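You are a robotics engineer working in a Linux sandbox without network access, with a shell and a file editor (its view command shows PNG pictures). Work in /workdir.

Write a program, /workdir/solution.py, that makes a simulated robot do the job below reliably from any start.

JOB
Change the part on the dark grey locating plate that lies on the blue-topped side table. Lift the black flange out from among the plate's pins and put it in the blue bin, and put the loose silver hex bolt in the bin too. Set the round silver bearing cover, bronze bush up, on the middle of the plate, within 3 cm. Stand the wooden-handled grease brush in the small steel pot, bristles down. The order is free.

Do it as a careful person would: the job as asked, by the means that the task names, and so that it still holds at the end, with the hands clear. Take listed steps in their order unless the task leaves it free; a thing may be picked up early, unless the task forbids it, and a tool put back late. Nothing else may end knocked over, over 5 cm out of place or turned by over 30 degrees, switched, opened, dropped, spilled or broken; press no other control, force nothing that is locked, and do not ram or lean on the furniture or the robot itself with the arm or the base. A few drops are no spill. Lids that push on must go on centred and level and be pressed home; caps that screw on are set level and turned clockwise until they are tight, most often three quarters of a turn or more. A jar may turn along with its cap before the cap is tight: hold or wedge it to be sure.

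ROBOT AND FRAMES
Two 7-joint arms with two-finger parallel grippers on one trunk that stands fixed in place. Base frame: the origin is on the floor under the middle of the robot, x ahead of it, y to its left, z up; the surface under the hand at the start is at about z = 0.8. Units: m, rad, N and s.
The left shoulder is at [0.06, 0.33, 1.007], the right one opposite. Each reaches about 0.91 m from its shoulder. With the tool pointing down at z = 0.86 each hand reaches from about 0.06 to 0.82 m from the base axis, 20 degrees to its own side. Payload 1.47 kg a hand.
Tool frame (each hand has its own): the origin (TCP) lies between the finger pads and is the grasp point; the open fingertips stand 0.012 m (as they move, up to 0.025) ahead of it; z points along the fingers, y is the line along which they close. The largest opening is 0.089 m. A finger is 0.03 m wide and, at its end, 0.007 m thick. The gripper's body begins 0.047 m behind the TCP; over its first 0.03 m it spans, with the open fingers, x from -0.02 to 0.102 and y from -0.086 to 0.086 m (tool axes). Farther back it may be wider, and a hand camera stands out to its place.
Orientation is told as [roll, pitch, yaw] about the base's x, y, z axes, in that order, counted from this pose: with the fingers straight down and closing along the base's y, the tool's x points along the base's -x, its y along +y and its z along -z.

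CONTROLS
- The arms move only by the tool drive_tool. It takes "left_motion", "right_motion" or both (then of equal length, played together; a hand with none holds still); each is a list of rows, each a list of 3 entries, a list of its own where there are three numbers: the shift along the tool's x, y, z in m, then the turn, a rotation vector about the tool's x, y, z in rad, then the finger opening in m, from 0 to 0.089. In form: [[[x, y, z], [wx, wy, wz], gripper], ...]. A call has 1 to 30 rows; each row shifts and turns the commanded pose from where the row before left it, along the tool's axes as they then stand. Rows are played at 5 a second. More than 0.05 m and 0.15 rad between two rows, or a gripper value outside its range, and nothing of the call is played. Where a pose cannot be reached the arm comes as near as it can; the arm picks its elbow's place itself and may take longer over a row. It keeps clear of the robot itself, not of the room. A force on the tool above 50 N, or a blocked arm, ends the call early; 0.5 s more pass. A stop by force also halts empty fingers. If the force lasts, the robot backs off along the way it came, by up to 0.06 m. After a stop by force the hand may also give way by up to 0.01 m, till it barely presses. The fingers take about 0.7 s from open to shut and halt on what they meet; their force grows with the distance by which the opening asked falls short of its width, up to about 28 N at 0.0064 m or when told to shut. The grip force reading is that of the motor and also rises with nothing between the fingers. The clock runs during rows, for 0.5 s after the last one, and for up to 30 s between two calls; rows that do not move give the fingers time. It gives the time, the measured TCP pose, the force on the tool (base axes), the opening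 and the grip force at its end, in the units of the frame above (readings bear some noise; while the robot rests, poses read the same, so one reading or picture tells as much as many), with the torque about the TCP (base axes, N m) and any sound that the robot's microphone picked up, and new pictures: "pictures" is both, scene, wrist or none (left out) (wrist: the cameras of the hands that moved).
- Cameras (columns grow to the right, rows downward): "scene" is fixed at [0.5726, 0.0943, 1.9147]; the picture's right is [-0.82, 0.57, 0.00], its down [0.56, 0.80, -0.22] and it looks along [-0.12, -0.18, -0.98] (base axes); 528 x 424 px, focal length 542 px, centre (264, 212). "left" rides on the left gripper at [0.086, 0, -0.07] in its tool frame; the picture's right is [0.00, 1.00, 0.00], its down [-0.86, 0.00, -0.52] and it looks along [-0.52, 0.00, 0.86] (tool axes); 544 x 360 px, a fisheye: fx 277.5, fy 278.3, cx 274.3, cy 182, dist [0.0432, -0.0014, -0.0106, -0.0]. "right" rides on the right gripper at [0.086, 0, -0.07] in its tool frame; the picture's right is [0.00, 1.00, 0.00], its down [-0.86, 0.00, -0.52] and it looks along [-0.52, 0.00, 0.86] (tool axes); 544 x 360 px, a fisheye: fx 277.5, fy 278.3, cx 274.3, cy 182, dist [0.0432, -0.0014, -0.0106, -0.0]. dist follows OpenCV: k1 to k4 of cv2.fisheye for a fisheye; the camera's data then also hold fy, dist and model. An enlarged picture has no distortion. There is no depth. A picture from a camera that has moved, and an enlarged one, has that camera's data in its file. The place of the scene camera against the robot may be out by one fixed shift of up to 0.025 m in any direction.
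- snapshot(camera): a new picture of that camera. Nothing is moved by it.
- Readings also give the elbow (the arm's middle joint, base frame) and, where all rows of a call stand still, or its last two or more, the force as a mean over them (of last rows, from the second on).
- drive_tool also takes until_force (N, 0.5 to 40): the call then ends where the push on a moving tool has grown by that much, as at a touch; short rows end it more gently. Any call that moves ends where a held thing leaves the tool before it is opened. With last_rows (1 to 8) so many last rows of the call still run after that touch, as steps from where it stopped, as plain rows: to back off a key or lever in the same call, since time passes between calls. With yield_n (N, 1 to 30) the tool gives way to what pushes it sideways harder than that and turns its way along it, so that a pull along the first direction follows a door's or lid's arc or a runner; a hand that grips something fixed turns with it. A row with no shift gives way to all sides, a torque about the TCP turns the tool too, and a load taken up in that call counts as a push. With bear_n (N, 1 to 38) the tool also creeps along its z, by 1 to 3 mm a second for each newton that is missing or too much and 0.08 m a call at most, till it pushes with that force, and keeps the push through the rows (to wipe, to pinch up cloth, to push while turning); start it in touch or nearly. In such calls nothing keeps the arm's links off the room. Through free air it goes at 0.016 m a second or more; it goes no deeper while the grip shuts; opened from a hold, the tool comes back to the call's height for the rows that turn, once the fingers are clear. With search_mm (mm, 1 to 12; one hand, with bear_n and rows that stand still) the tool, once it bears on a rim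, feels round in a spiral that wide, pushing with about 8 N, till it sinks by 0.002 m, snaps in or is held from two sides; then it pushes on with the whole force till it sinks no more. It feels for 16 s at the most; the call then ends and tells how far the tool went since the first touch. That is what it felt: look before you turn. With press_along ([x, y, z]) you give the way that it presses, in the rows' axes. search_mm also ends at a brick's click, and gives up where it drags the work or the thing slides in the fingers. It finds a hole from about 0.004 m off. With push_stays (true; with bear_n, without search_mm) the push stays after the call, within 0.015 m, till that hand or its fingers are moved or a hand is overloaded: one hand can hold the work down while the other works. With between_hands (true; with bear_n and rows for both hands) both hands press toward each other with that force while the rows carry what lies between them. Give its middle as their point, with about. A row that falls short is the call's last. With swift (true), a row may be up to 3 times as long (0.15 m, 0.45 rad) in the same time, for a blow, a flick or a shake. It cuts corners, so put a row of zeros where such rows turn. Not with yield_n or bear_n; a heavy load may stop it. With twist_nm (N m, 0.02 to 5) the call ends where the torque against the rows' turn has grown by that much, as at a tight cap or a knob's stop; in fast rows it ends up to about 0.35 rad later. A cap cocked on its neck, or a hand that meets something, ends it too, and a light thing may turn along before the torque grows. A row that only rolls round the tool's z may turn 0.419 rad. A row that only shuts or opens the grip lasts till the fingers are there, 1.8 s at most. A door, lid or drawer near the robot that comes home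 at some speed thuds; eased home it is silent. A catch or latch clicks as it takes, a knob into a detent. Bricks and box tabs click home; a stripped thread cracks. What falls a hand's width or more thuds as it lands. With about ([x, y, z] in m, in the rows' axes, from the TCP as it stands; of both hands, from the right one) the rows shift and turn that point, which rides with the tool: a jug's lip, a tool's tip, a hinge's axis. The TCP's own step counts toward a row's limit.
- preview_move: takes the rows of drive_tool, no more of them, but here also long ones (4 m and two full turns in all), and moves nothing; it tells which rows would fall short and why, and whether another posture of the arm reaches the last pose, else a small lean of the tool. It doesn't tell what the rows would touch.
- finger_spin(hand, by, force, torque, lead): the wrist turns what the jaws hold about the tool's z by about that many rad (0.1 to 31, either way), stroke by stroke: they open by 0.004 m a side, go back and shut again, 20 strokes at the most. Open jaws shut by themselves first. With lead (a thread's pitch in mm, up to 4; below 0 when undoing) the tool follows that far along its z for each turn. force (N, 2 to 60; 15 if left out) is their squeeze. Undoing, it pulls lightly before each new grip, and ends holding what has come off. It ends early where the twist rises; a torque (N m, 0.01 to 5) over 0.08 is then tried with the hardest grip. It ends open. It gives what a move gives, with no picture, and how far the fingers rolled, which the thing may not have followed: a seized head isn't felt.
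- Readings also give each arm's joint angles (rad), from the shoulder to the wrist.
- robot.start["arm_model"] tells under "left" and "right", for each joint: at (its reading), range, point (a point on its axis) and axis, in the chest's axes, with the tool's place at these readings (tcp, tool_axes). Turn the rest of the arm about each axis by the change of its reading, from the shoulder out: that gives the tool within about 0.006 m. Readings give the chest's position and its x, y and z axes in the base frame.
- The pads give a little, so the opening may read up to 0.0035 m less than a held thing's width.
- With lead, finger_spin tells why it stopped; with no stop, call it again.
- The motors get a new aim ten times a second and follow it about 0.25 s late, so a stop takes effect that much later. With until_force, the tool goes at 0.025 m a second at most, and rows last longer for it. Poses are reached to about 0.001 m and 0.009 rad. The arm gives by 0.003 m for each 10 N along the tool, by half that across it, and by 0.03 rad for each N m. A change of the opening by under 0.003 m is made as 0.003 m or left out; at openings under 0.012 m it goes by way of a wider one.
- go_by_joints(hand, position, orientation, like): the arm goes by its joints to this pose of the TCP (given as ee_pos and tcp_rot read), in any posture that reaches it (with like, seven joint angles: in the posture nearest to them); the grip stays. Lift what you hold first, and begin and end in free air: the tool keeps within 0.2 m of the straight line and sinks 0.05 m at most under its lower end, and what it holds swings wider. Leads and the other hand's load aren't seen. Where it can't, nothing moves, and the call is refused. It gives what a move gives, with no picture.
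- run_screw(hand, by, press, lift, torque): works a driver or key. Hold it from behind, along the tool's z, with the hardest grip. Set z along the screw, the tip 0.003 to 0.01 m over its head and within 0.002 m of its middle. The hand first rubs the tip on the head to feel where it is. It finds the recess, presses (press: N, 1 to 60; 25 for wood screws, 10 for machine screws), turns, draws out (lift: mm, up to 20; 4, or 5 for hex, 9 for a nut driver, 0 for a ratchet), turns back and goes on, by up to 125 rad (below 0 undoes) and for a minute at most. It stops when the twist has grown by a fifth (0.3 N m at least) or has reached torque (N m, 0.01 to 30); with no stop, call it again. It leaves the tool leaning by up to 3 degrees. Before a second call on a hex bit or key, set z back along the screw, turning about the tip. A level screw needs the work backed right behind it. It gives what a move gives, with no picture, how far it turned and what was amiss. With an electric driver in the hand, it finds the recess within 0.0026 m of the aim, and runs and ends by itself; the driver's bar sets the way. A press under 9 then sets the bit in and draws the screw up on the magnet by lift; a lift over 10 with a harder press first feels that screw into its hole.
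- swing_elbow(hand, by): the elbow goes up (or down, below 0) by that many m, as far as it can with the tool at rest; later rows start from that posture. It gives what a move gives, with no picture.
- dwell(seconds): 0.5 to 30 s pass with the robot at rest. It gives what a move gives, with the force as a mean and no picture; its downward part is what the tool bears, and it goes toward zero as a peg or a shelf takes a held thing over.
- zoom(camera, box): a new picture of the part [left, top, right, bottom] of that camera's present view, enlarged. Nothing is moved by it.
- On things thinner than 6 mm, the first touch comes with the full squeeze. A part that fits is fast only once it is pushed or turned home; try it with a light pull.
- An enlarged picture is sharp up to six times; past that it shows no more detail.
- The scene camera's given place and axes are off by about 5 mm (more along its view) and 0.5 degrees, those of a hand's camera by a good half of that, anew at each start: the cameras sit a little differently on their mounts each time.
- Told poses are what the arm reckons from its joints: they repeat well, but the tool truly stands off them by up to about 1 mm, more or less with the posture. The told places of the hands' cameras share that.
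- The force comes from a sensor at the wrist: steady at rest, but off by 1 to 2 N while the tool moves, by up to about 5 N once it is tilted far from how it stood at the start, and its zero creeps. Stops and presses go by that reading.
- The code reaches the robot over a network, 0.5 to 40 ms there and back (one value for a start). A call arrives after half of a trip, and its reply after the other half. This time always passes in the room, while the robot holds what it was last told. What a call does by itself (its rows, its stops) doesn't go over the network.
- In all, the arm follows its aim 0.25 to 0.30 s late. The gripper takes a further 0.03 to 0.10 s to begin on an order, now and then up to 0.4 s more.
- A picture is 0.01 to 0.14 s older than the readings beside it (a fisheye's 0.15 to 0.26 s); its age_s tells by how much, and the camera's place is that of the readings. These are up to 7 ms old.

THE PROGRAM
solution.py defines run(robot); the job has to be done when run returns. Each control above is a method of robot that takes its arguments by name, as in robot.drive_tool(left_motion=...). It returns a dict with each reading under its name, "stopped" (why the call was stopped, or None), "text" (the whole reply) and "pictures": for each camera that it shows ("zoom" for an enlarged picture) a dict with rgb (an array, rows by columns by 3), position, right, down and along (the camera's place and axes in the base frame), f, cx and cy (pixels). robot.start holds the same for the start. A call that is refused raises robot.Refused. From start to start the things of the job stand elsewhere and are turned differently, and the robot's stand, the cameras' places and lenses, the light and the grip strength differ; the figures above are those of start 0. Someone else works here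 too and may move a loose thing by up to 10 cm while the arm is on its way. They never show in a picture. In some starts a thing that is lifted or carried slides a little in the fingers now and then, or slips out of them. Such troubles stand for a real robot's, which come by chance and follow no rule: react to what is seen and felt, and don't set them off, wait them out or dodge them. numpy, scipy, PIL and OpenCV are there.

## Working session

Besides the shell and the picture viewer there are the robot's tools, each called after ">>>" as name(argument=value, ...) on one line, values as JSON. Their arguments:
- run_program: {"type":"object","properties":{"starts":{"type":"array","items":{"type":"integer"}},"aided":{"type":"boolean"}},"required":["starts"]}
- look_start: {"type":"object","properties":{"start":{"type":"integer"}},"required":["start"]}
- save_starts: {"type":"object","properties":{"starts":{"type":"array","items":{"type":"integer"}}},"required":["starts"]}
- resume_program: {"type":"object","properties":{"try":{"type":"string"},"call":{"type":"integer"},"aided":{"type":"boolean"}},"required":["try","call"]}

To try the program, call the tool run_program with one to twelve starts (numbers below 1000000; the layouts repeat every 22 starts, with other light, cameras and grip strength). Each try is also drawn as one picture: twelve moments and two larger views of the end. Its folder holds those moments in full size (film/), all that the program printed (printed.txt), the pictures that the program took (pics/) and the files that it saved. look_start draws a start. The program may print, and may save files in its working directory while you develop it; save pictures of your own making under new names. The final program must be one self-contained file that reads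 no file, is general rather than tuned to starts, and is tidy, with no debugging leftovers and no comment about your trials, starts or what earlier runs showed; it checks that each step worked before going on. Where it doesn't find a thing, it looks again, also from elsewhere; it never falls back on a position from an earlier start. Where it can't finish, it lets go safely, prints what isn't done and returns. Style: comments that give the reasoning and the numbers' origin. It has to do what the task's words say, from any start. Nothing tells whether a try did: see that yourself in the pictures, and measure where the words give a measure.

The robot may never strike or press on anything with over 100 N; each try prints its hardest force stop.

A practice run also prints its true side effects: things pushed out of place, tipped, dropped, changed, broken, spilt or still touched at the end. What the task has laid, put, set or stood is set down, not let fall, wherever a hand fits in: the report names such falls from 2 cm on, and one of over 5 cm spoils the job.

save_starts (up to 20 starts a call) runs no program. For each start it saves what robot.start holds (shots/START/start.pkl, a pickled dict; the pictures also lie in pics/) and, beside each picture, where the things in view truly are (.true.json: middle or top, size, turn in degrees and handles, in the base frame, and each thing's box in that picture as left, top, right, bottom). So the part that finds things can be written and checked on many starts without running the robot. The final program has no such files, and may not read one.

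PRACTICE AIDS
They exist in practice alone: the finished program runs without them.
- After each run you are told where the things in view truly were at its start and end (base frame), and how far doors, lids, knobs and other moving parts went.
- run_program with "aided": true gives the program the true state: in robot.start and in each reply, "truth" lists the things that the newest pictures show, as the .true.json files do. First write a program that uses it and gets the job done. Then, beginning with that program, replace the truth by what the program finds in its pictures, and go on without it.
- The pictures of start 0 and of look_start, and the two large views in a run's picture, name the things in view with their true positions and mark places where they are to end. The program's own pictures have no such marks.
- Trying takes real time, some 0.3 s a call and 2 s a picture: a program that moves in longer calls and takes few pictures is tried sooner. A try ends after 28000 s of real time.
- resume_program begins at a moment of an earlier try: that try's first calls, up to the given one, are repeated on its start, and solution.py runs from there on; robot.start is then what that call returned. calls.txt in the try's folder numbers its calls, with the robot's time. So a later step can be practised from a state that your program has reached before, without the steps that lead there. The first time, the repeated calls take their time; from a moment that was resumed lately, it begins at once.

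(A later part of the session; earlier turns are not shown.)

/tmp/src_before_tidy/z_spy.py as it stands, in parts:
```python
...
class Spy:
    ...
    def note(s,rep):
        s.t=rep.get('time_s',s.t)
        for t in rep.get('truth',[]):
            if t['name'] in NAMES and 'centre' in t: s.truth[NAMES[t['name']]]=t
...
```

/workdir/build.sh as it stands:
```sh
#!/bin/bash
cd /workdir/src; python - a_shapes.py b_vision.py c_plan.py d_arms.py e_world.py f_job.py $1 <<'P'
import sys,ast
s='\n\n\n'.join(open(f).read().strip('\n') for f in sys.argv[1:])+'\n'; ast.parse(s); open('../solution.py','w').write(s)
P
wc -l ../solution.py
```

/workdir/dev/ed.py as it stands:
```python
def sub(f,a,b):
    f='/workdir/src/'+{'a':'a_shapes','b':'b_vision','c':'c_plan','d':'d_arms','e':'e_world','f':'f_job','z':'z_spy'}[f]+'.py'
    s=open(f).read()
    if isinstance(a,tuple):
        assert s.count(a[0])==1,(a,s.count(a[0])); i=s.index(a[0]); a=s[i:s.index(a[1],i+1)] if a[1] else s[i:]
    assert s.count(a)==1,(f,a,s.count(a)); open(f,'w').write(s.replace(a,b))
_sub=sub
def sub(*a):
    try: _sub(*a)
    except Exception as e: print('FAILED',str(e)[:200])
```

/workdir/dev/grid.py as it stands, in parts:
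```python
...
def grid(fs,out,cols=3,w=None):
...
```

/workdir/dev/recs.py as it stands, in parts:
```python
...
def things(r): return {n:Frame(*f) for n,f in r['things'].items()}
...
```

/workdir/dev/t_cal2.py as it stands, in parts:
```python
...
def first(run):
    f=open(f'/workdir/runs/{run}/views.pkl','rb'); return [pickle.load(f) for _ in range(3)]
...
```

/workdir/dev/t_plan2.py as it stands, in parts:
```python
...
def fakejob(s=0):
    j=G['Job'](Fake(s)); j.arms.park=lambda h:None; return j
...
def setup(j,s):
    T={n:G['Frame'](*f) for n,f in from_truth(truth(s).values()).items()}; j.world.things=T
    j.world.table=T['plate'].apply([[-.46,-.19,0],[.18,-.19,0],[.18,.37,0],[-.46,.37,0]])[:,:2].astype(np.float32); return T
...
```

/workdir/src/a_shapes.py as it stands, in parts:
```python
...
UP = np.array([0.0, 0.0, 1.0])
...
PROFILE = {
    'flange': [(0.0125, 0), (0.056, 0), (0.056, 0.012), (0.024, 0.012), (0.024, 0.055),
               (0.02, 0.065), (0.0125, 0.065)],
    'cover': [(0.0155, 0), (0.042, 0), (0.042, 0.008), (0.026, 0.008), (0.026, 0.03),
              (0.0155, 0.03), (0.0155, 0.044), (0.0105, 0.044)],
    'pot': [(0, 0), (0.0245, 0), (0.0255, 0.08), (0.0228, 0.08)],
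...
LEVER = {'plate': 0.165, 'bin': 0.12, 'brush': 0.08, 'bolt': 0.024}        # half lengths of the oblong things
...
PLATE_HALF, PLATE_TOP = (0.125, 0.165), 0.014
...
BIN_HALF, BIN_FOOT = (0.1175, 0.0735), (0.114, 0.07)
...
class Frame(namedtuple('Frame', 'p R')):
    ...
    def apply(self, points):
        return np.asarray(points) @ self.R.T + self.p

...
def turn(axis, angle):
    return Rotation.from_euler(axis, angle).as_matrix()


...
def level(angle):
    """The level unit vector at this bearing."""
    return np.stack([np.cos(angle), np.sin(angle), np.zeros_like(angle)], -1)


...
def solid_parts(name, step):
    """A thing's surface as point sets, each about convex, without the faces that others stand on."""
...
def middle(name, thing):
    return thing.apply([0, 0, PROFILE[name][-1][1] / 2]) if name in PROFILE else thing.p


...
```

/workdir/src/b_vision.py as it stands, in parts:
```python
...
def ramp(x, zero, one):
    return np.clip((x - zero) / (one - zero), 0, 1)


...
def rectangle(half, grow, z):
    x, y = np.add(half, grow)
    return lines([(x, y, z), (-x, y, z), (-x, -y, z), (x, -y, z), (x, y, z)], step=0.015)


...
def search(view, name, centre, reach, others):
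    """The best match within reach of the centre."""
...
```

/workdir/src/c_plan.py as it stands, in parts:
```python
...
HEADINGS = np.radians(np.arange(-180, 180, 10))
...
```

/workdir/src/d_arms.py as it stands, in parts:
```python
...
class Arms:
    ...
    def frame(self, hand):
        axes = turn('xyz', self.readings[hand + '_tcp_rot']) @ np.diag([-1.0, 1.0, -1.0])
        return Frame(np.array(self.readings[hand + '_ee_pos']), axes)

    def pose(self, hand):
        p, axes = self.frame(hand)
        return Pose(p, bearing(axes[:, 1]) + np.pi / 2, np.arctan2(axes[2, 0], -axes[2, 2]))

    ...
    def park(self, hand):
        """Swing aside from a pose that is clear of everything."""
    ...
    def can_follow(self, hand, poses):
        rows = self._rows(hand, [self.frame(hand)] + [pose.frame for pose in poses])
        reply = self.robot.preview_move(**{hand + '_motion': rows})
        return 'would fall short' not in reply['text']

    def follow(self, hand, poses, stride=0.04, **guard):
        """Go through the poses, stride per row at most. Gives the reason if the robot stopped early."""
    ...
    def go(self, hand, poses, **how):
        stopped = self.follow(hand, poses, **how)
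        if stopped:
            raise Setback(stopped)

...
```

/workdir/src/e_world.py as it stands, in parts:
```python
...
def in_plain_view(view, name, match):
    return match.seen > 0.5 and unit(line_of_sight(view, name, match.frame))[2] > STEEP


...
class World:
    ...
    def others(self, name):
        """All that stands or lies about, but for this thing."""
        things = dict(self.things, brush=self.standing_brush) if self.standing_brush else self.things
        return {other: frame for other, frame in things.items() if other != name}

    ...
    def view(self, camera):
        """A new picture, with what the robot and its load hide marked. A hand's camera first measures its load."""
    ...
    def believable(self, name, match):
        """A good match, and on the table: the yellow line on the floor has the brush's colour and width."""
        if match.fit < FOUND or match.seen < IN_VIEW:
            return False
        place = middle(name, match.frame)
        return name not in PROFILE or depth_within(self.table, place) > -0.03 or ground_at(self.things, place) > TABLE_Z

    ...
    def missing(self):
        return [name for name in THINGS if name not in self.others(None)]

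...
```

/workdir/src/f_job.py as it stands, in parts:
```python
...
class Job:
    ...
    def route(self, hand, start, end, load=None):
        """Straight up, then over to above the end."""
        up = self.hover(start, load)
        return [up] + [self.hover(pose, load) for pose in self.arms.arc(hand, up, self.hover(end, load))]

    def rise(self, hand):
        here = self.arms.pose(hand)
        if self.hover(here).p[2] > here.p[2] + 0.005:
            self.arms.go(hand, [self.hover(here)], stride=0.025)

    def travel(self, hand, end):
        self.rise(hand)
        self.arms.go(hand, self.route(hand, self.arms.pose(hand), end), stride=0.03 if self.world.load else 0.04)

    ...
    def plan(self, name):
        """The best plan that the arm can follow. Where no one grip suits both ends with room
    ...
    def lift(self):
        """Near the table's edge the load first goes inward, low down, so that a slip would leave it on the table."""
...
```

View /workdir/view/g.png

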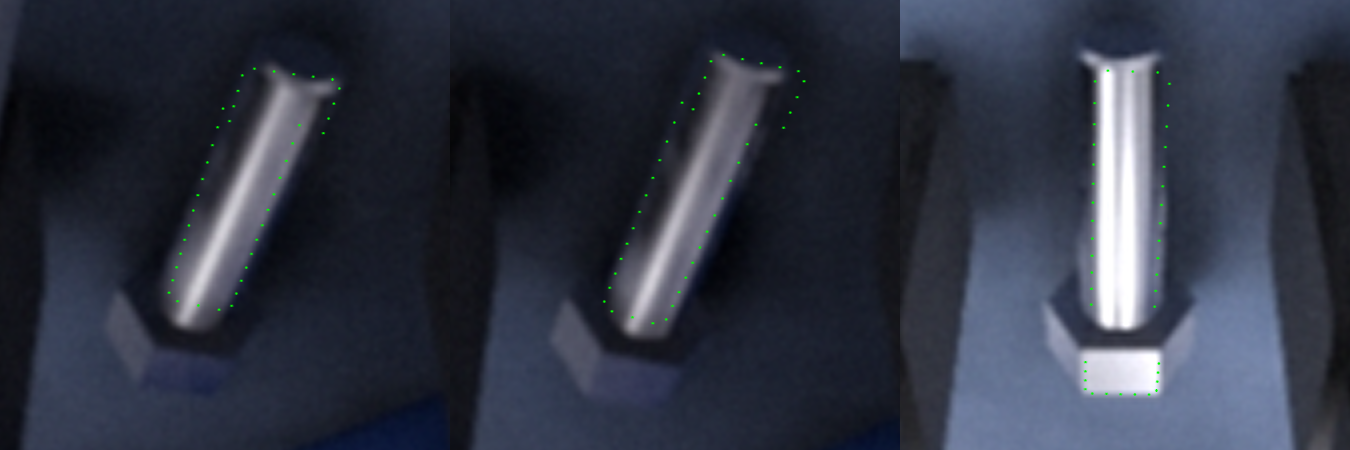

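```bash
cd /workdir/dev; python - <<'E'
from ed import sub
sub('a',"from scipy.spatial import cKDTree","from scipy.spatial import ConvexHull, cKDTree")
sub('a',"def yaw_of(name, thing):",'''def radius_of(name):
    return max(radius for radius, _ in PROFILE[name])


def yaw_of(name, thing):''')
sub('a',"def supports(name, things):",'''def gap_to(things, places):
    """How far each place is, as seen from above, from anything that stands up from the ground."""
    solids = np.vstack([thing.apply(part) for name, thing in things.items() for part in solid_parts(name, 0.01)])
    return cKDTree(solids[:, :2]).query(places[..., :2])[0]


def depth_within(outline, places):
    """How far inside the convex hull of an outline each place lies; below 0 outside."""
    sides = ConvexHull(outline).equations
    return -(places[..., :2] @ sides[:, :2].T + sides[:, 2]).max(-1)


def supports(name, things):''')
sub('b',("    return cv2.convexHull(grid[labels",None),"""    return cv2.convexHull(grid[labels == 1 + np.argmax(sizes[1:, cv2.CC_STAT_AREA])].astype(np.float32))[:, 0]
""")
sub('c',("    radius = LEVER.get(name, max(","    flat = ground_at"),"""    radius, gap, depth = LEVER.get(name, radius_of(name)), gap_to(things, grid), depth_within(table, grid)
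""")
sub('c',"HEADINGS = np.radians(np.arange(-180, 180, 10))\n","""HEADINGS = np.radians(np.arange(-180, 180, 10))
BOUNCE = 0.14                       # a thing that slips out may bounce about as far as it falls
""")
sub('c',"def goal_spots(name, things):",'''def bends(name, track, things, table):
    """Sideways shifts for the places along a load's track, best first. A load should pass over open table,
    where a slip does no harm; over another thing it could topple, or topple that."""
    phase, aside = np.linspace(0, np.pi, len(track)), np.cross(UP, track[-1] - track[0])
    shifts = np.array([np.outer(bow * np.sin(phase) + wave * np.sin(2 * phase), aside)
                       for bow, wave in product(np.linspace(-0.6, 0.6, 13), np.linspace(-0.3, 0.3, 7))])
    tracks = track + shifts
    places, lengths = (tracks[:, 1:] + tracks[:, :-1]) / 2, np.linalg.norm(np.diff(tracks, axis=1), axis=2)
    harm = ramp(gap_to(things, places) - radius_of(name), 0.03, -0.01) + ramp(depth_within(table, places), BOUNCE, 0)
    # A stretch in harm's way is worth a detour five times as long.
    return shifts[np.argsort(((1 + 5 * harm) * lengths).sum(1))]


def goal_spots(name, things):''')
sub('e',("        place = middle(name, match.frame)\n        return name not in PROFILE","    def note("),"""        return name not in PROFILE or depth_within(self.table, middle(name, match.frame)) > -0.03

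""")
sub('e',"""                self.note(name, match, view)
        if 'brush' in self.missing()""","""                self.note(name, match, view)
                if name not in PROFILE:     # the table goes on under plate and bin
                    foot = rectangle(PLATE_HALF if name == 'plate' else BIN_FOOT, 0, 0)[0]
                    self.table = np.vstack([self.table, match.frame.apply(foot)[:, :2]])
        if 'brush' in self.missing()""")
sub('e',("            rival = search(view, name, middle(name, self.things[name]), 0.14","        if self.believable(name, match):\n            self.note(name, match, view)\n            return True"),
"""            rival = search(view, name, middle(name, self.things[name]), 0.14, others)
            # Where its head mirrors the bin, the bolt fits better the wrong way round. The head's colour
            # makes 0.15 of the fit, so once it has been seen from close by a rival must win by more.
            lead = 0.2 if name == 'bolt' and self.doubt[name] < 0.003 else 0.04
            if self.believable(name, rival) and in_plain_view(view, name, rival) and rival.fit > match.fit + lead:
                match = rival
""")
sub('e',"        # The bolt may mirror the bin and so fit poorly even in plain view.\n","        # For the same reason a poor fit, even in plain view, does not tell that the bolt is gone.\n")
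sub('f',("    def travel(self, hand, end):","    def park(self):"),'''    def travel(self, hand, end):
        self.rise(hand)
        way = self.route(hand, self.arms.pose(hand), end)
        if self.world.load:
            self.arms.go(hand, self.safest(way), stride=0.03)
        else:
            self.arms.go(hand, way)

    def safest(self, way):
        """The way, bent to keep the load over open table as far as the arm can follow."""
        name, hand, _, in_hand = self.world.load
        track = np.array([middle(name, pose.frame @ in_hand) for pose in way])
        for shifts in bends(name, track, self.world.others(name), self.world.table)[:6]:
            bent = [pose._replace(p=pose.p + shift) for pose, shift in zip(way, shifts)]
            if self.arms.can_follow(hand, bent):
                return bent
        return way

''')
sub('f',("        shifts = [np.zeros(3), *shifts[np.logical_and","        self.arms.go(hand, [here, there"),"""        shifts = np.vstack([np.zeros(3), shifts[np.logical_and.accumulate(free.reshape(len(steps), -1)).ravel()]])
        # The round brush goes little along its length, but may roll far to either side.
        spread = BOUNCE * np.array([0.6, 1.6, 0] if name == 'brush' else [1, 1, 0])
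        landings = middle(name, here.frame @ in_hand) + (spread * level(HEADINGS)) @ turn('z', here.heading).T
        overhang = -depth_within(self.world.table, shifts[:, None] + landings).min(1).clip(max=0)
        there = here._replace(p=here.p + shifts[np.argmin(5 * overhang + np.linalg.norm(shifts, axis=1))])
""")
sub('f',"steps = np.arange(7) * 0.02","steps = np.arange(11) * 0.014       # no longer than the room that is asked for")
E
cd ..; ./build.sh; python dev/lint.py; ./build.sh z_spy.py; cd dev; cat > t_bend.py <<'E'
from t_plan2 import *
g=G; j=fakejob(); ims=[]
S=450
def px(p): return tuple(np.round([(0.38-p[1])*S,(1.02-p[0])*S]).astype(int).tolist())
for s in (16,19,2,0,9,18,10,5):
    T=setup(j,s)
    if len(T)<7: T=setup(j,s+22)
    c=T['plate'].p; j.world.table=np.array([[-.455,-.205],[.21,-.205],[.21,.365],[-.455,.365]])+c[:2]
    im=np.full((360,330,3),255,np.uint8); cv2.polylines(im,[np.array([px(p) for p in j.world.table])],True,(0,0,0))
    for n,f in T.items():
        for p in f.apply(np.vstack(solid_parts(n,.005))): cv2.circle(im,px(p),0,(130,130,130))
    for n,col in (('flange',(0,0,255)),('bolt',(0,160,0)),('cover',(255,0,0)),('brush',(0,160,220))):
        j.staged=set()
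        for k in range(3):
            j.world.load=None; j.arms.__dict__.pop('pose',None)
            p=j.plan(n); h=p.pick.hand; ih=g['as_gripped'](n,p.pick.pose.frame,T.pop(n)); j.world.load=g['Load'](n,h,p.grip,ih)
            way=[p.pick.pose]; j.arms.pose=lambda h:way[-1]; j.arms.go=lambda h,w,**k:way.extend(w)
            j.lift(); cv2.circle(im,px(g['middle'](n,way[-1].frame@ih)),3,col); j.travel(h,p.put.pose)
            cv2.polylines(im,[np.array([px(g['middle'](n,q.frame@ih)) for q in way])],False,col,1,cv2.LINE_AA)
            T[n]=p.put.pose.frame@ih
            if not p.staged: break
    ims.append(im)
cv2.imwrite('../view/g.png',np.vstack([np.hstack(ims[:4]),np.hstack(ims[4:])]))
E
python t_bend.py
```

```text
1524 ../solution.py
long []
blank runs [] trailing 0
1588 ../solution.pyTraceback (most recent call last):
  File "/workdir/dev/t_bend.py", line 16, in <module>
    p=j.plan(n); h=p.pick.hand; ih=g['as_gripped'](n,p.pick.pose.frame,T.pop(n)); j.world.load=g['Load'](n,h,p.grip,ih)
  File "f_job", line 150, in plan
  File "f_job", line 134, in plans
  File "f_job", line 123, in spots
  File "c_plan", line 198, in goal_spots
KeyError: 'pot'
```

View /workdir/view/g.png

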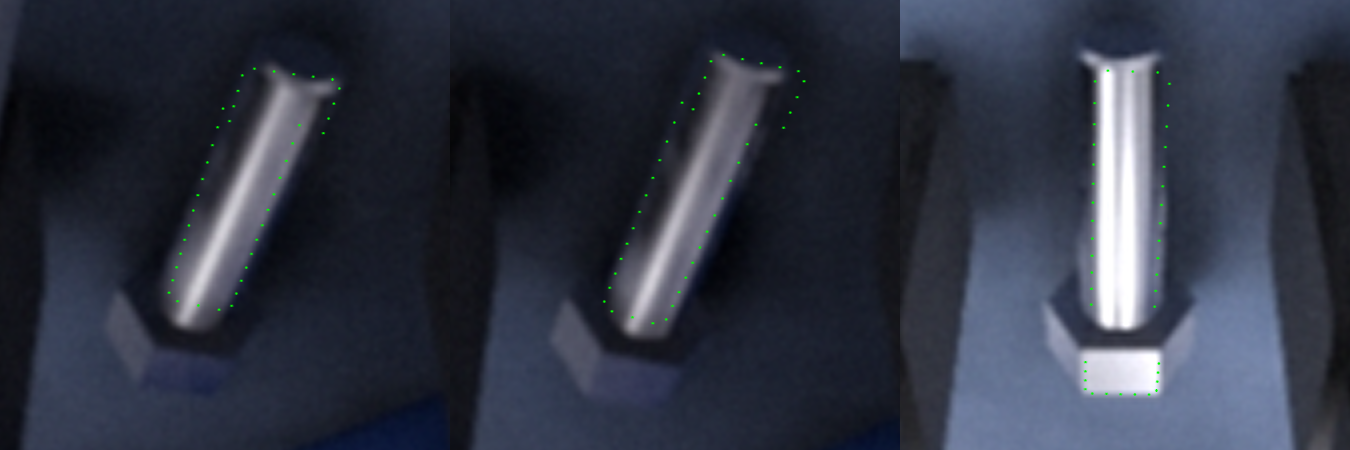

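```bash
cd /workdir && ls && ls src dev runs | head -120 && cat dev/t_bend.py && cat build.sh
```

```text
build.sh
dev
pics
runs
shots
solution.py
src
start0
view
dev:
cal.pkl
common.py
crops.py
data.py
ed.py
exp_head.py
grid.py
lint.py
m1.py
m2.py
m3.py
o_bin.py
recs.py
sum.sh
t_b2.py
t_b3.py
t_b4.py
t_b5.py
t_bend.py
t_bin.py
t_bin2.py
t_bolt.py
t_cal.py
t_cal2.py
t_case.py
t_ears.py
t_fing.py
t_fing2.py
t_fing3.py
t_fing4.py
t_hand.py
t_held.py
t_inpot.py
t_lean.py
t_mc.py
t_mc2.py
t_plain.py
t_plan.py
t_plan2.py
t_plan3.py
t_scene.py
t_slips.py
t_v.py
vis.py

runs:
003_start0
004_start0
005_start0
005_start1
005_start9
006_start0
006_start11
006_start14
006_start16
006_start2
006_start20
006_start3
006_start5
006_start7
006_start8
007_start0
007_start3
008_start0
008_start2
008_start20
008_start3
009_start22
009_start23
009_start26
009_start27
009_start28
009_start32
009_start34
009_start35
009_start38
009_start40
009_start42
009_start43
010_start27
011_start27
011_start42
011_start43
011_start44
011_start46
011_start47
011_start51
011_start52
011_start53
011_start58
011_start59
011_start61
012_start53
012_start67
012_start70
012_start72
012_start76
012_start77
012_start78
012_start79
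012_start82
012_start84
012_start85
012_start86
013_start110
013_start111
013_start112
013_start113
013_start114
013_start115
013_start116
013_start117
013_start118
013_start119
013_start120
013_start121
014_start122
014_start123
014_start124
from t_plan2 import *
g=G; j=fakejob(); ims=[]
S=450
def px(p): return tuple(np.round([(0.38-p[1])*S,(1.02-p[0])*S]).astype(int).tolist())
for s in (16,19,2,0,9,18,10,5):
    T=setup(j,s)
    if len(T)<7: T=setup(j,s+22)
    c=T['plate'].p; j.world.table=np.array([[-.455,-.205],[.21,-.205],[.21,.365],[-.455,.365]])+c[:2]
    im=np.full((360,330,3),255,np.uint8); cv2.polylines(im,[np.array([px(p) for p in j.world.table])],True,(0,0,0))
    for n,f in T.items():
        for p in f.apply(np.vstack(solid_parts(n,.005))): cv2.circle(im,px(p),0,(130,130,130))
    for n,col in (('flange',(0,0,255)),('bolt',(0,160,0)),('cover',(255,0,0)),('brush',(0,160,220))):
        j.staged=set()
        for k in range(3):
            j.world.load=None; j.arms.__dict__.pop('pose',None)
            p=j.plan(n); h=p.pick.hand; ih=g['as_gripped'](n,p.pick.pose.frame,T.pop(n)); j.world.load=g['Load'](n,h,p.grip,ih)
            way=[p.pick.pose]; j.arms.pose=lambda h:way[-1]; j.arms.go=lambda h,w,**k:way.extend(w)
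            j.lift(); cv2.circle(im,px(g['middle'](n,way[-1].frame@ih)),3,col); j.travel(h,p.put.pose)
            cv2.polylines(im,[np.array([px(g['middle'](n,q.frame@ih)) for q in way])],False,col,1,cv2.LINE_AA)
            T[n]=p.put.pose.frame@ih
            if not p.staged: break
    ims.append(im)
cv2.imwrite('../view/g.png',np.vstack([np.hstack(ims[:4]),np.hstack(ims[4:])]))
#!/bin/bash
cd /workdir/src; python - a_shapes.py b_vision.py c_plan.py d_arms.py e_world.py f_job.py $1 <<'P'
import sys,ast
s='\n\n\n'.join(open(f).read().strip('\n') for f in sys.argv[1:])+'\n'; ast.parse(s); open('../solution.py','w').write(s)
P
wc -l ../solution.py
```

```bash
cd /workdir && wc -l src/* && cat src/f_job.py
```

```text
  226 src/a_shapes.py
  413 src/b_vision.py
  223 src/c_plan.py
  128 src/d_arms.py
  116 src/e_aided.py
  179 src/e_world.py
  354 src/f_job.py
   63 src/z_spy.py
   16 src/z_test.py
 1718 total

# ---------------------------------------------------------------------------
# The job.
# ---------------------------------------------------------------------------

# The flange goes first: it frees the plate and needs the bin's whole width.
# The brush goes last: standing, it is the tallest thing on the table.
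GOALS = {'flange': 'bin', 'bolt': 'bin', 'cover': 'plate', 'brush': 'pot'}
ROOMY = 0.006                       # twice the error of a place seen from close by
SIDE_STEP = 0.012                   # a larger change of aim is made from above everything, not down among the things
TRIES = 8                           # for each thing
NUDGE = 6                           # N; a stop on the way in, well over the sensor's 2 N error in motion

Plan = namedtuple('Plan', 'score grip pick put staged')


class Job:
    def __init__(self, robot):
        self.robot, self.arms = robot, Arms(robot)
        self.world = World(robot, self.arms)
        self.order, self.tries = list(GOALS), dict.fromkeys(GOALS, 0)
        self.staged = set()
        self.random = np.random.default_rng(0)

    # -- getting about

    def hover(self, pose, load=None):
        """The pose straight above at which hand and load clear everything on the table."""
        load = load or self.world.load
        held = [load.in_hand.apply(part) for part in solid_parts(load.name, 0.01)] if load else []
        lowest = pose.frame.apply(np.vstack(hand_parts(0.02, 0.02) + held))[:, 2].min()
        cruise = CRUISE_Z + (0.045 if self.world.standing_brush else 0)     # it stands that much taller than the bin
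        return pose.raised(max(0, cruise - lowest))

    def route(self, hand, start, end, load=None):
        """Straight up, then over to above the end."""
        up = self.hover(start, load)
        return [up] + [self.hover(pose, load) for pose in self.arms.arc(hand, up, self.hover(end, load))]

    def rise(self, hand):
        here = self.arms.pose(hand)
        if self.hover(here).p[2] > here.p[2] + 0.005:
            self.arms.go(hand, [self.hover(here)], stride=0.025)

    def travel(self, hand, end):
        self.rise(hand)
        way = self.route(hand, self.arms.pose(hand), end)
        if self.world.load:
            self.arms.go(hand, self.safest(way), stride=0.03)
        else:
            self.arms.go(hand, way)

    def safest(self, way):
        """The way, bent to keep the load over open table as far as the arm can follow."""
        name, hand, _, in_hand = self.world.load
        track = np.array([middle(name, pose.frame @ in_hand) for pose in way])
        for shifts in bends(name, track, self.world.others(name), self.world.table)[:6]:
            bent = [pose._replace(p=pose.p + shift) for pose, shift in zip(way, shifts)]
            if self.arms.can_follow(hand, bent):
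                return bent
        return way

    def park(self):
        for hand in HANDS:
            self.rise(hand)
            self.arms.park(hand)

    def look_from_above(self, place):
        """Bring the nearer hand's camera over a place, looking down from 0.4 over the table. Gives that hand."""
        hand = min(HANDS, key=lambda hand: apart(place, self.arms.shoulders[hand]))
        self.arms.park(HANDS[1 - HANDS.index(hand)])
        shoulder = self.arms.shoulders[hand]
        heading = bearing(place - shoulder)
        # Tilted by 0.35 the camera stands 0.057 beyond the TCP and looks past the open fingers.
        reach = np.clip(apart(place, shoulder) - 0.057, 0.36, 0.65)
        self.arms.opening[hand] = OPEN
        self.travel(hand, Pose(shoulder + reach * level(heading), heading, 0.35).at_height(PARK_Z))
        return hand

    # -- finding

    def calibrate(self):
        self.park()
        overview = self.world.survey()
        for place in ([0.52, -0.02, TABLE_Z], [0.6, 0.1, TABLE_Z]):
            if self.world.correct_scene_camera(overview, self.look_from_above(np.array(place))):
                break
        self.world.things = {}

    def survey(self):
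        """Find everything; what the scene camera misses is looked for from over the bin and four other places."""
        self.park()
        world = self.world
        world.survey()
        places = [world.things['bin'].p] if 'bin' in world.things else []
        for place in places + [np.array([x, y, TABLE_Z]) for y in (0.2, -0.1) for x in (0.4, 0.7)]:
            if all(self.tries.get(name, 0) >= TRIES for name in world.missing()):
                return
            view = world.view(self.look_from_above(place))
            world.find_missing(view, view.camera.p, 0.3)

    def at_goal(self, name):
        things = self.world.things
        if name == 'brush':
            return self.world.standing_brush is not None
        if name not in things or GOALS[name] not in things:
            return False
        offset = things[GOALS[name]].inverse().apply(middle(name, things[name]))[:2]
        if name == 'cover':                 # half of the task's 3 cm leaves the rest for the error of the measurement
            return np.hypot(*offset) < 0.015
        if name == 'flange' and abs(offset[0]) < 0.012 and not self.at_goal('bolt'):
            return False                    # in the bin's very middle it leaves the hand no room to lay the bolt down
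        return (np.abs(offset) < BIN_FOOT).all()

    # -- planning

    def whims(self, name, shape):
        """A little chance in the liking after two tries, so that a way that fails is not tried for ever."""
        return self.random.normal(0, 0.0005 * max(0, self.tries[name] - 2), shape)

    def spots(self, name, staged):
        others = self.world.others(name)
        spots, liking = free_spots(name, others, self.world.table) if staged else goal_spots(name, others)
        return spots, liking[:, None] + self.whims(name, len(HEADINGS))

    def plans(self, name):
        """For the best ways of gripping and each hand, the best set-down at the goal and on a free spot."""
        thing, heights = self.world.things[name], HeightMap(self.world.others(name))
        ways = [(grip, rank(self.arms.shoulders, heights, np.vstack(hand_parts(grip.enter, 0.004)), grip.tilt,
                            grip.places, grip.headings, grip.liking + self.whims(name, len(grip.places))))
                for grip in grips(name, thing, self.world.things)]
        ways = sorted([way for way in ways if way[1]], key=lambda way: -way[1][0].score)[:16]
        for staged in (False, True):
            spots = self.spots(name, staged)
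            for grip, picks in ways:
                shoulders = {pick.hand: self.arms.shoulders[pick.hand] for pick in picks}
                puts = set_downs(shoulders, heights, name, as_gripped(name, picks[0].pose.frame, thing), grip, *spots)
                for hand in {put.hand for put in puts}:
                    pick, put = [next(option for option in options if option.hand == hand) for options in (picks, puts)]
                    # The hand that is out already is worth a millimetre or two.
                    yield Plan(pick.score + put.score - 0.002 * self.arms.is_parked(hand), grip, pick, put, staged)

    def plan(self, name):
        """The best plan that the arm can follow. Where no one grip suits both ends with room
        to spare, the thing is staged: put down on a free spot, to be gripped anew."""
        def merit(plan):
            detour = plan.staged * (ROOMY if name in self.staged else 0.001)
            return round(min(plan.pick.room, ROOMY) + min(plan.put.room, ROOMY) - detour, 4), plan.score

        for plan in sorted(self.plans(name), key=merit, reverse=True):
            hand, pick, put = plan.pick.hand, plan.pick.pose, plan.put.pose
            self.arms.park(HANDS[1 - HANDS.index(hand)])
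            load = Load(name, hand, plan.grip, as_gripped(name, pick.frame, self.world.things[name]))
            way = [*self.route(hand, self.arms.pose(hand), pick), pick, *self.route(hand, pick, put, load), put]
            if self.arms.can_follow(hand, way):
                return plan
        self.order.sort(key=name.__eq__)            # the others go first, which may make room
        raise Setback(f'no grip on the {name} is in reach and has room')

    # -- taking up and setting down

    def approach(self, name, plan):
        """Come down round the thing, with a look before each stage and before closing.
        Gives False if the thing or its neighbours are no longer where the plan needs them."""
        hand, planned, before = plan.pick.hand, plan.pick.pose, self.world.things[name]
        # 0.055 over the grip the fingertips are still clear of the tallest thing that they take.
        for height, allowed in ((0.055, 0.01), (0.0, 0.006), (None, 0.006)):
            last = self.world.things[name]
            self.world.look(hand, name)
            now = self.world.things[name]
            if shifted_by(name, last, now) > allowed:
                return False
            if height is None:
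                return True
            spin = wrap(yaw_of(name, now) - yaw_of(name, before))
            place = middle(name, now) + turn('z', spin) @ (planned.p - middle(name, before))
            aim = Pose(place, planned.heading + spin, planned.tilt)
            room = HeightMap(self.world.others(name)).room(
                np.vstack(hand_parts(plan.grip.enter, 0.004)), aim.tilt, aim.p[None], np.array([aim.heading]))[0]
            if room < min(plan.pick.room, ROOMY) - 0.0025:
                return False
            self.arms.go(hand, [aim.at_height(self.arms.pose(hand).p[2]), aim.raised(height)], until_force=NUDGE)

    def take(self, name):
        """Grip a thing and lift it. Gives whether it is to be staged."""
        for _ in range(5):
            plan = self.plan(name)
            hand, grip = plan.pick.hand, plan.grip
            self.arms.opening[hand] = grip.enter
            self.travel(hand, plan.pick.pose)
            if self.approach(name, plan):
                break
            self.rise(hand)
        else:
            raise Setback(f'the {name} does not stay where it was seen')
        self.staged.discard(name)
        self.arms.set_fingers(hand, 0.0)
        # The pads give by up to 3.5 mm, and a thing that sits askew reads a little wider.
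        if not -0.008 < self.arms.width(hand) - grip.width < 0.005:
            width = self.arms.width(hand)
            self.arms.set_fingers(hand, grip.enter)
            raise Setback(f'the fingers closed to {width:.3f} m instead of {grip.width:.3f} m')
        self.world.load = Load(name, hand, grip, as_gripped(name, self.arms.frame(hand), self.world.things.pop(name)))
        self.lift()
        return plan.staged

    def lift(self):
        """Near the table's edge the load first goes inward, low down, so that a slip would leave it on the table."""
        name, hand, grip, in_hand = self.world.load
        here = self.arms.pose(hand).raised(0.02)
        steps = np.arange(11) * 0.014       # no longer than the room that is asked for
        shifts = (steps[:, None, None] * level(HEADINGS)).reshape(-1, 3)
        poses = here.tilt, here.p + shifts, np.full(len(shifts), here.heading)
        points = np.vstack(hand_parts(grip.width, 0.004) + [in_hand.apply(part) for part in solid_parts(name, 0.003)])
        room = HeightMap(self.world.others(name)).room(points, *poses)
        free = (room >= np.clip(room[0], ROOMY, 0.014)) & np.isfinite(strain(self.arms.shoulders[hand], *poses))
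        shifts = np.vstack([np.zeros(3), shifts[np.logical_and.accumulate(free.reshape(len(steps), -1)).ravel()]])
        # The round brush goes little along its length, but may roll far to either side.
        spread = BOUNCE * np.array([0.6, 1.6, 0] if name == 'brush' else [1, 1, 0])
        landings = middle(name, here.frame @ in_hand) + (spread * level(HEADINGS)) @ turn('z', here.heading).T
        overhang = -depth_within(self.world.table, shifts[:, None] + landings).min(1).clip(max=0)
        there = here._replace(p=here.p + shifts[np.argmin(5 * overhang + np.linalg.norm(shifts, axis=1))])
        self.arms.go(hand, [here, there, self.hover(there)], stride=0.025)

    def holding(self):
        """Empty fingers shut; the thinnest thing, the bolt's shank, keeps them 10 mm apart."""
        return self.world.load is not None and self.arms.width(self.world.load.hand) > 0.005

    def choose_set_down(self, staged, chosen):
        """A set-down for the load as it now sits, best the one chosen before; None if there is none."""
        name, hand, grip, in_hand = self.world.load
        options = set_downs({hand: self.arms.shoulders[hand]}, HeightMap(self.world.others(name)),
                            name, in_hand, grip, *self.spots(name, staged))
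        if chosen and options:
            alike = [option for option in options if option.pose.heading == chosen.pose.heading
                     and abs(option.pose.tilt - chosen.pose.tilt) < 0.1
                     and option.room >= min(options[0].room, ROOMY + 0.002) - 0.0025]
            nearest = min(alike, key=lambda option: apart(option.pose.p, chosen.pose.p), default=None)
            if nearest and apart(nearest.pose.p, chosen.pose.p) < SIDE_STEP:
                return nearest
        here = self.arms.pose(hand)
        best_by_heading = {}
        for option in options:
            best_by_heading.setdefault(option.pose.heading, option)
        return next((option for option in list(best_by_heading.values())[:12]
                     if self.arms.can_follow(hand, self.route(hand, here, option.pose) + [option.pose])), None)

    def lower(self, staged):
        """Carry the load over its place and down till it stands. Gives whether that place is a staging spot."""
        name, hand = self.world.load[:2]
        touch = 10 if name == 'flange' else 4       # most of the flange's 12 N; else twice the sensor's error
        option, touched, blocked = None, False, 0
        for _ in range(14):
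            if not self.holding():
                break
            self.world.look(hand, GOALS[name] if option and not staged else None)
            option = self.choose_set_down(staged, option)
            if not option:
                if staged:
                    break
                staged = True
                continue
            here, aim = self.arms.pose(hand), option.pose
            gap = here.p[2] - aim.p[2]
            if touched and gap < 0.008 and apart(here.p, aim.p) < 0.02:
                return staged
            # A slide in the fingers can feel like a touch once; a second early touch is something in the way.
            blocked += touched
            if blocked > 1:
                break
            touched = False
            turned = abs(wrap(aim.heading - here.heading)) + abs(aim.tilt - here.tilt)
            if apart(here.p, aim.p) > SIDE_STEP or 0.1 * turned > SIDE_STEP:        # the camera stands out by 0.1
                self.travel(hand, aim)
                continue
            # The last 2 cm go at 15 mm a second, since a stop takes effect a quarter of a second late.
            last = gap < 0.03
            way = [aim.at_height(here.p[2]), aim.raised(-0.015 if last else 0.02)]
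            stopped = self.arms.follow(hand, way, stride=0.003 if last else 0.02, until_force=touch)
            touched = bool(self.arms.readings['stopped'])
            if not touched and (last or stopped):
                break
        raise Setback(f'the {name} ' + ('could not be set down' if self.holding() else 'slipped out of the fingers'))

    def let_go(self):
        _, hand, grip, _ = self.world.load
        self.arms.set_fingers(hand, grip.leave)
        self.world.load = None
        # 0.1 straight up takes the hand clear of even the brush, whose handle ends 0.055 over the grip.
        self.arms.go(hand, [self.arms.pose(hand).raised(0.1)], stride=0.02)

    def transfer(self, name):
        if self.lower(self.take(name)):
            self.staged.add(name)
        self.let_go()

    def empty_hand(self):
        """Set down what a setback has left in the hand: on a free spot if it can, else straight below."""
        if self.world.load:                 # a stop may have halted the fingers part way
            self.arms.set_fingers(self.world.load.hand, 0.0)
        try:
            if self.holding():
                self.lower(True)
        except (Setback, self.robot.Refused):
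            if self.holding():
                hand = self.world.load.hand
                self.arms.follow(hand, [self.arms.pose(hand).at_height(TABLE_Z)], stride=0.004, until_force=NUDGE)
        if self.holding():
            self.let_go()
        self.world.load = None

    # -- the whole

    def undone(self):
        return [name for name in self.order if not self.at_goal(name)]

    def next_thing(self):
        """The first thing still to do that is found, along with a free place for it; None if there is none."""
        things = self.world.things
        for name in self.undone():
            if name not in things or GOALS[name] not in things:
                self.tries[name] += TRIES // 3
            elif self.tries[name] < TRIES:
                # Flange and cover need 0.098 between their axes.
                if name != 'cover' or 'flange' not in things or apart(things['flange'].p, things['plate'].p) > 0.11:
                    self.tries[name] += 1
                    return name
        return None

    def work(self):
        """Every round begins with empty hands and a survey, which also checks the rounds before it."""
        for _ in range(len(GOALS) * TRIES):
            try:
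                self.empty_hand()
                self.survey()
                name = self.next_thing()
                if not name:
                    break
                self.transfer(name)
            except (Setback, self.robot.Refused) as setback:
                print('Setback:', str(setback).split(';')[0])
        self.empty_hand()
        self.park()


def run(robot):
    job = Job(robot)
    try:
        job.calibrate()
        job.work()
    except (Setback, robot.Refused) as setback:
        print('Stopped:', setback)
    for name in job.undone():
        print(f'Not done: the {name} was not seen in its place ({GOALS[name]}).')
```

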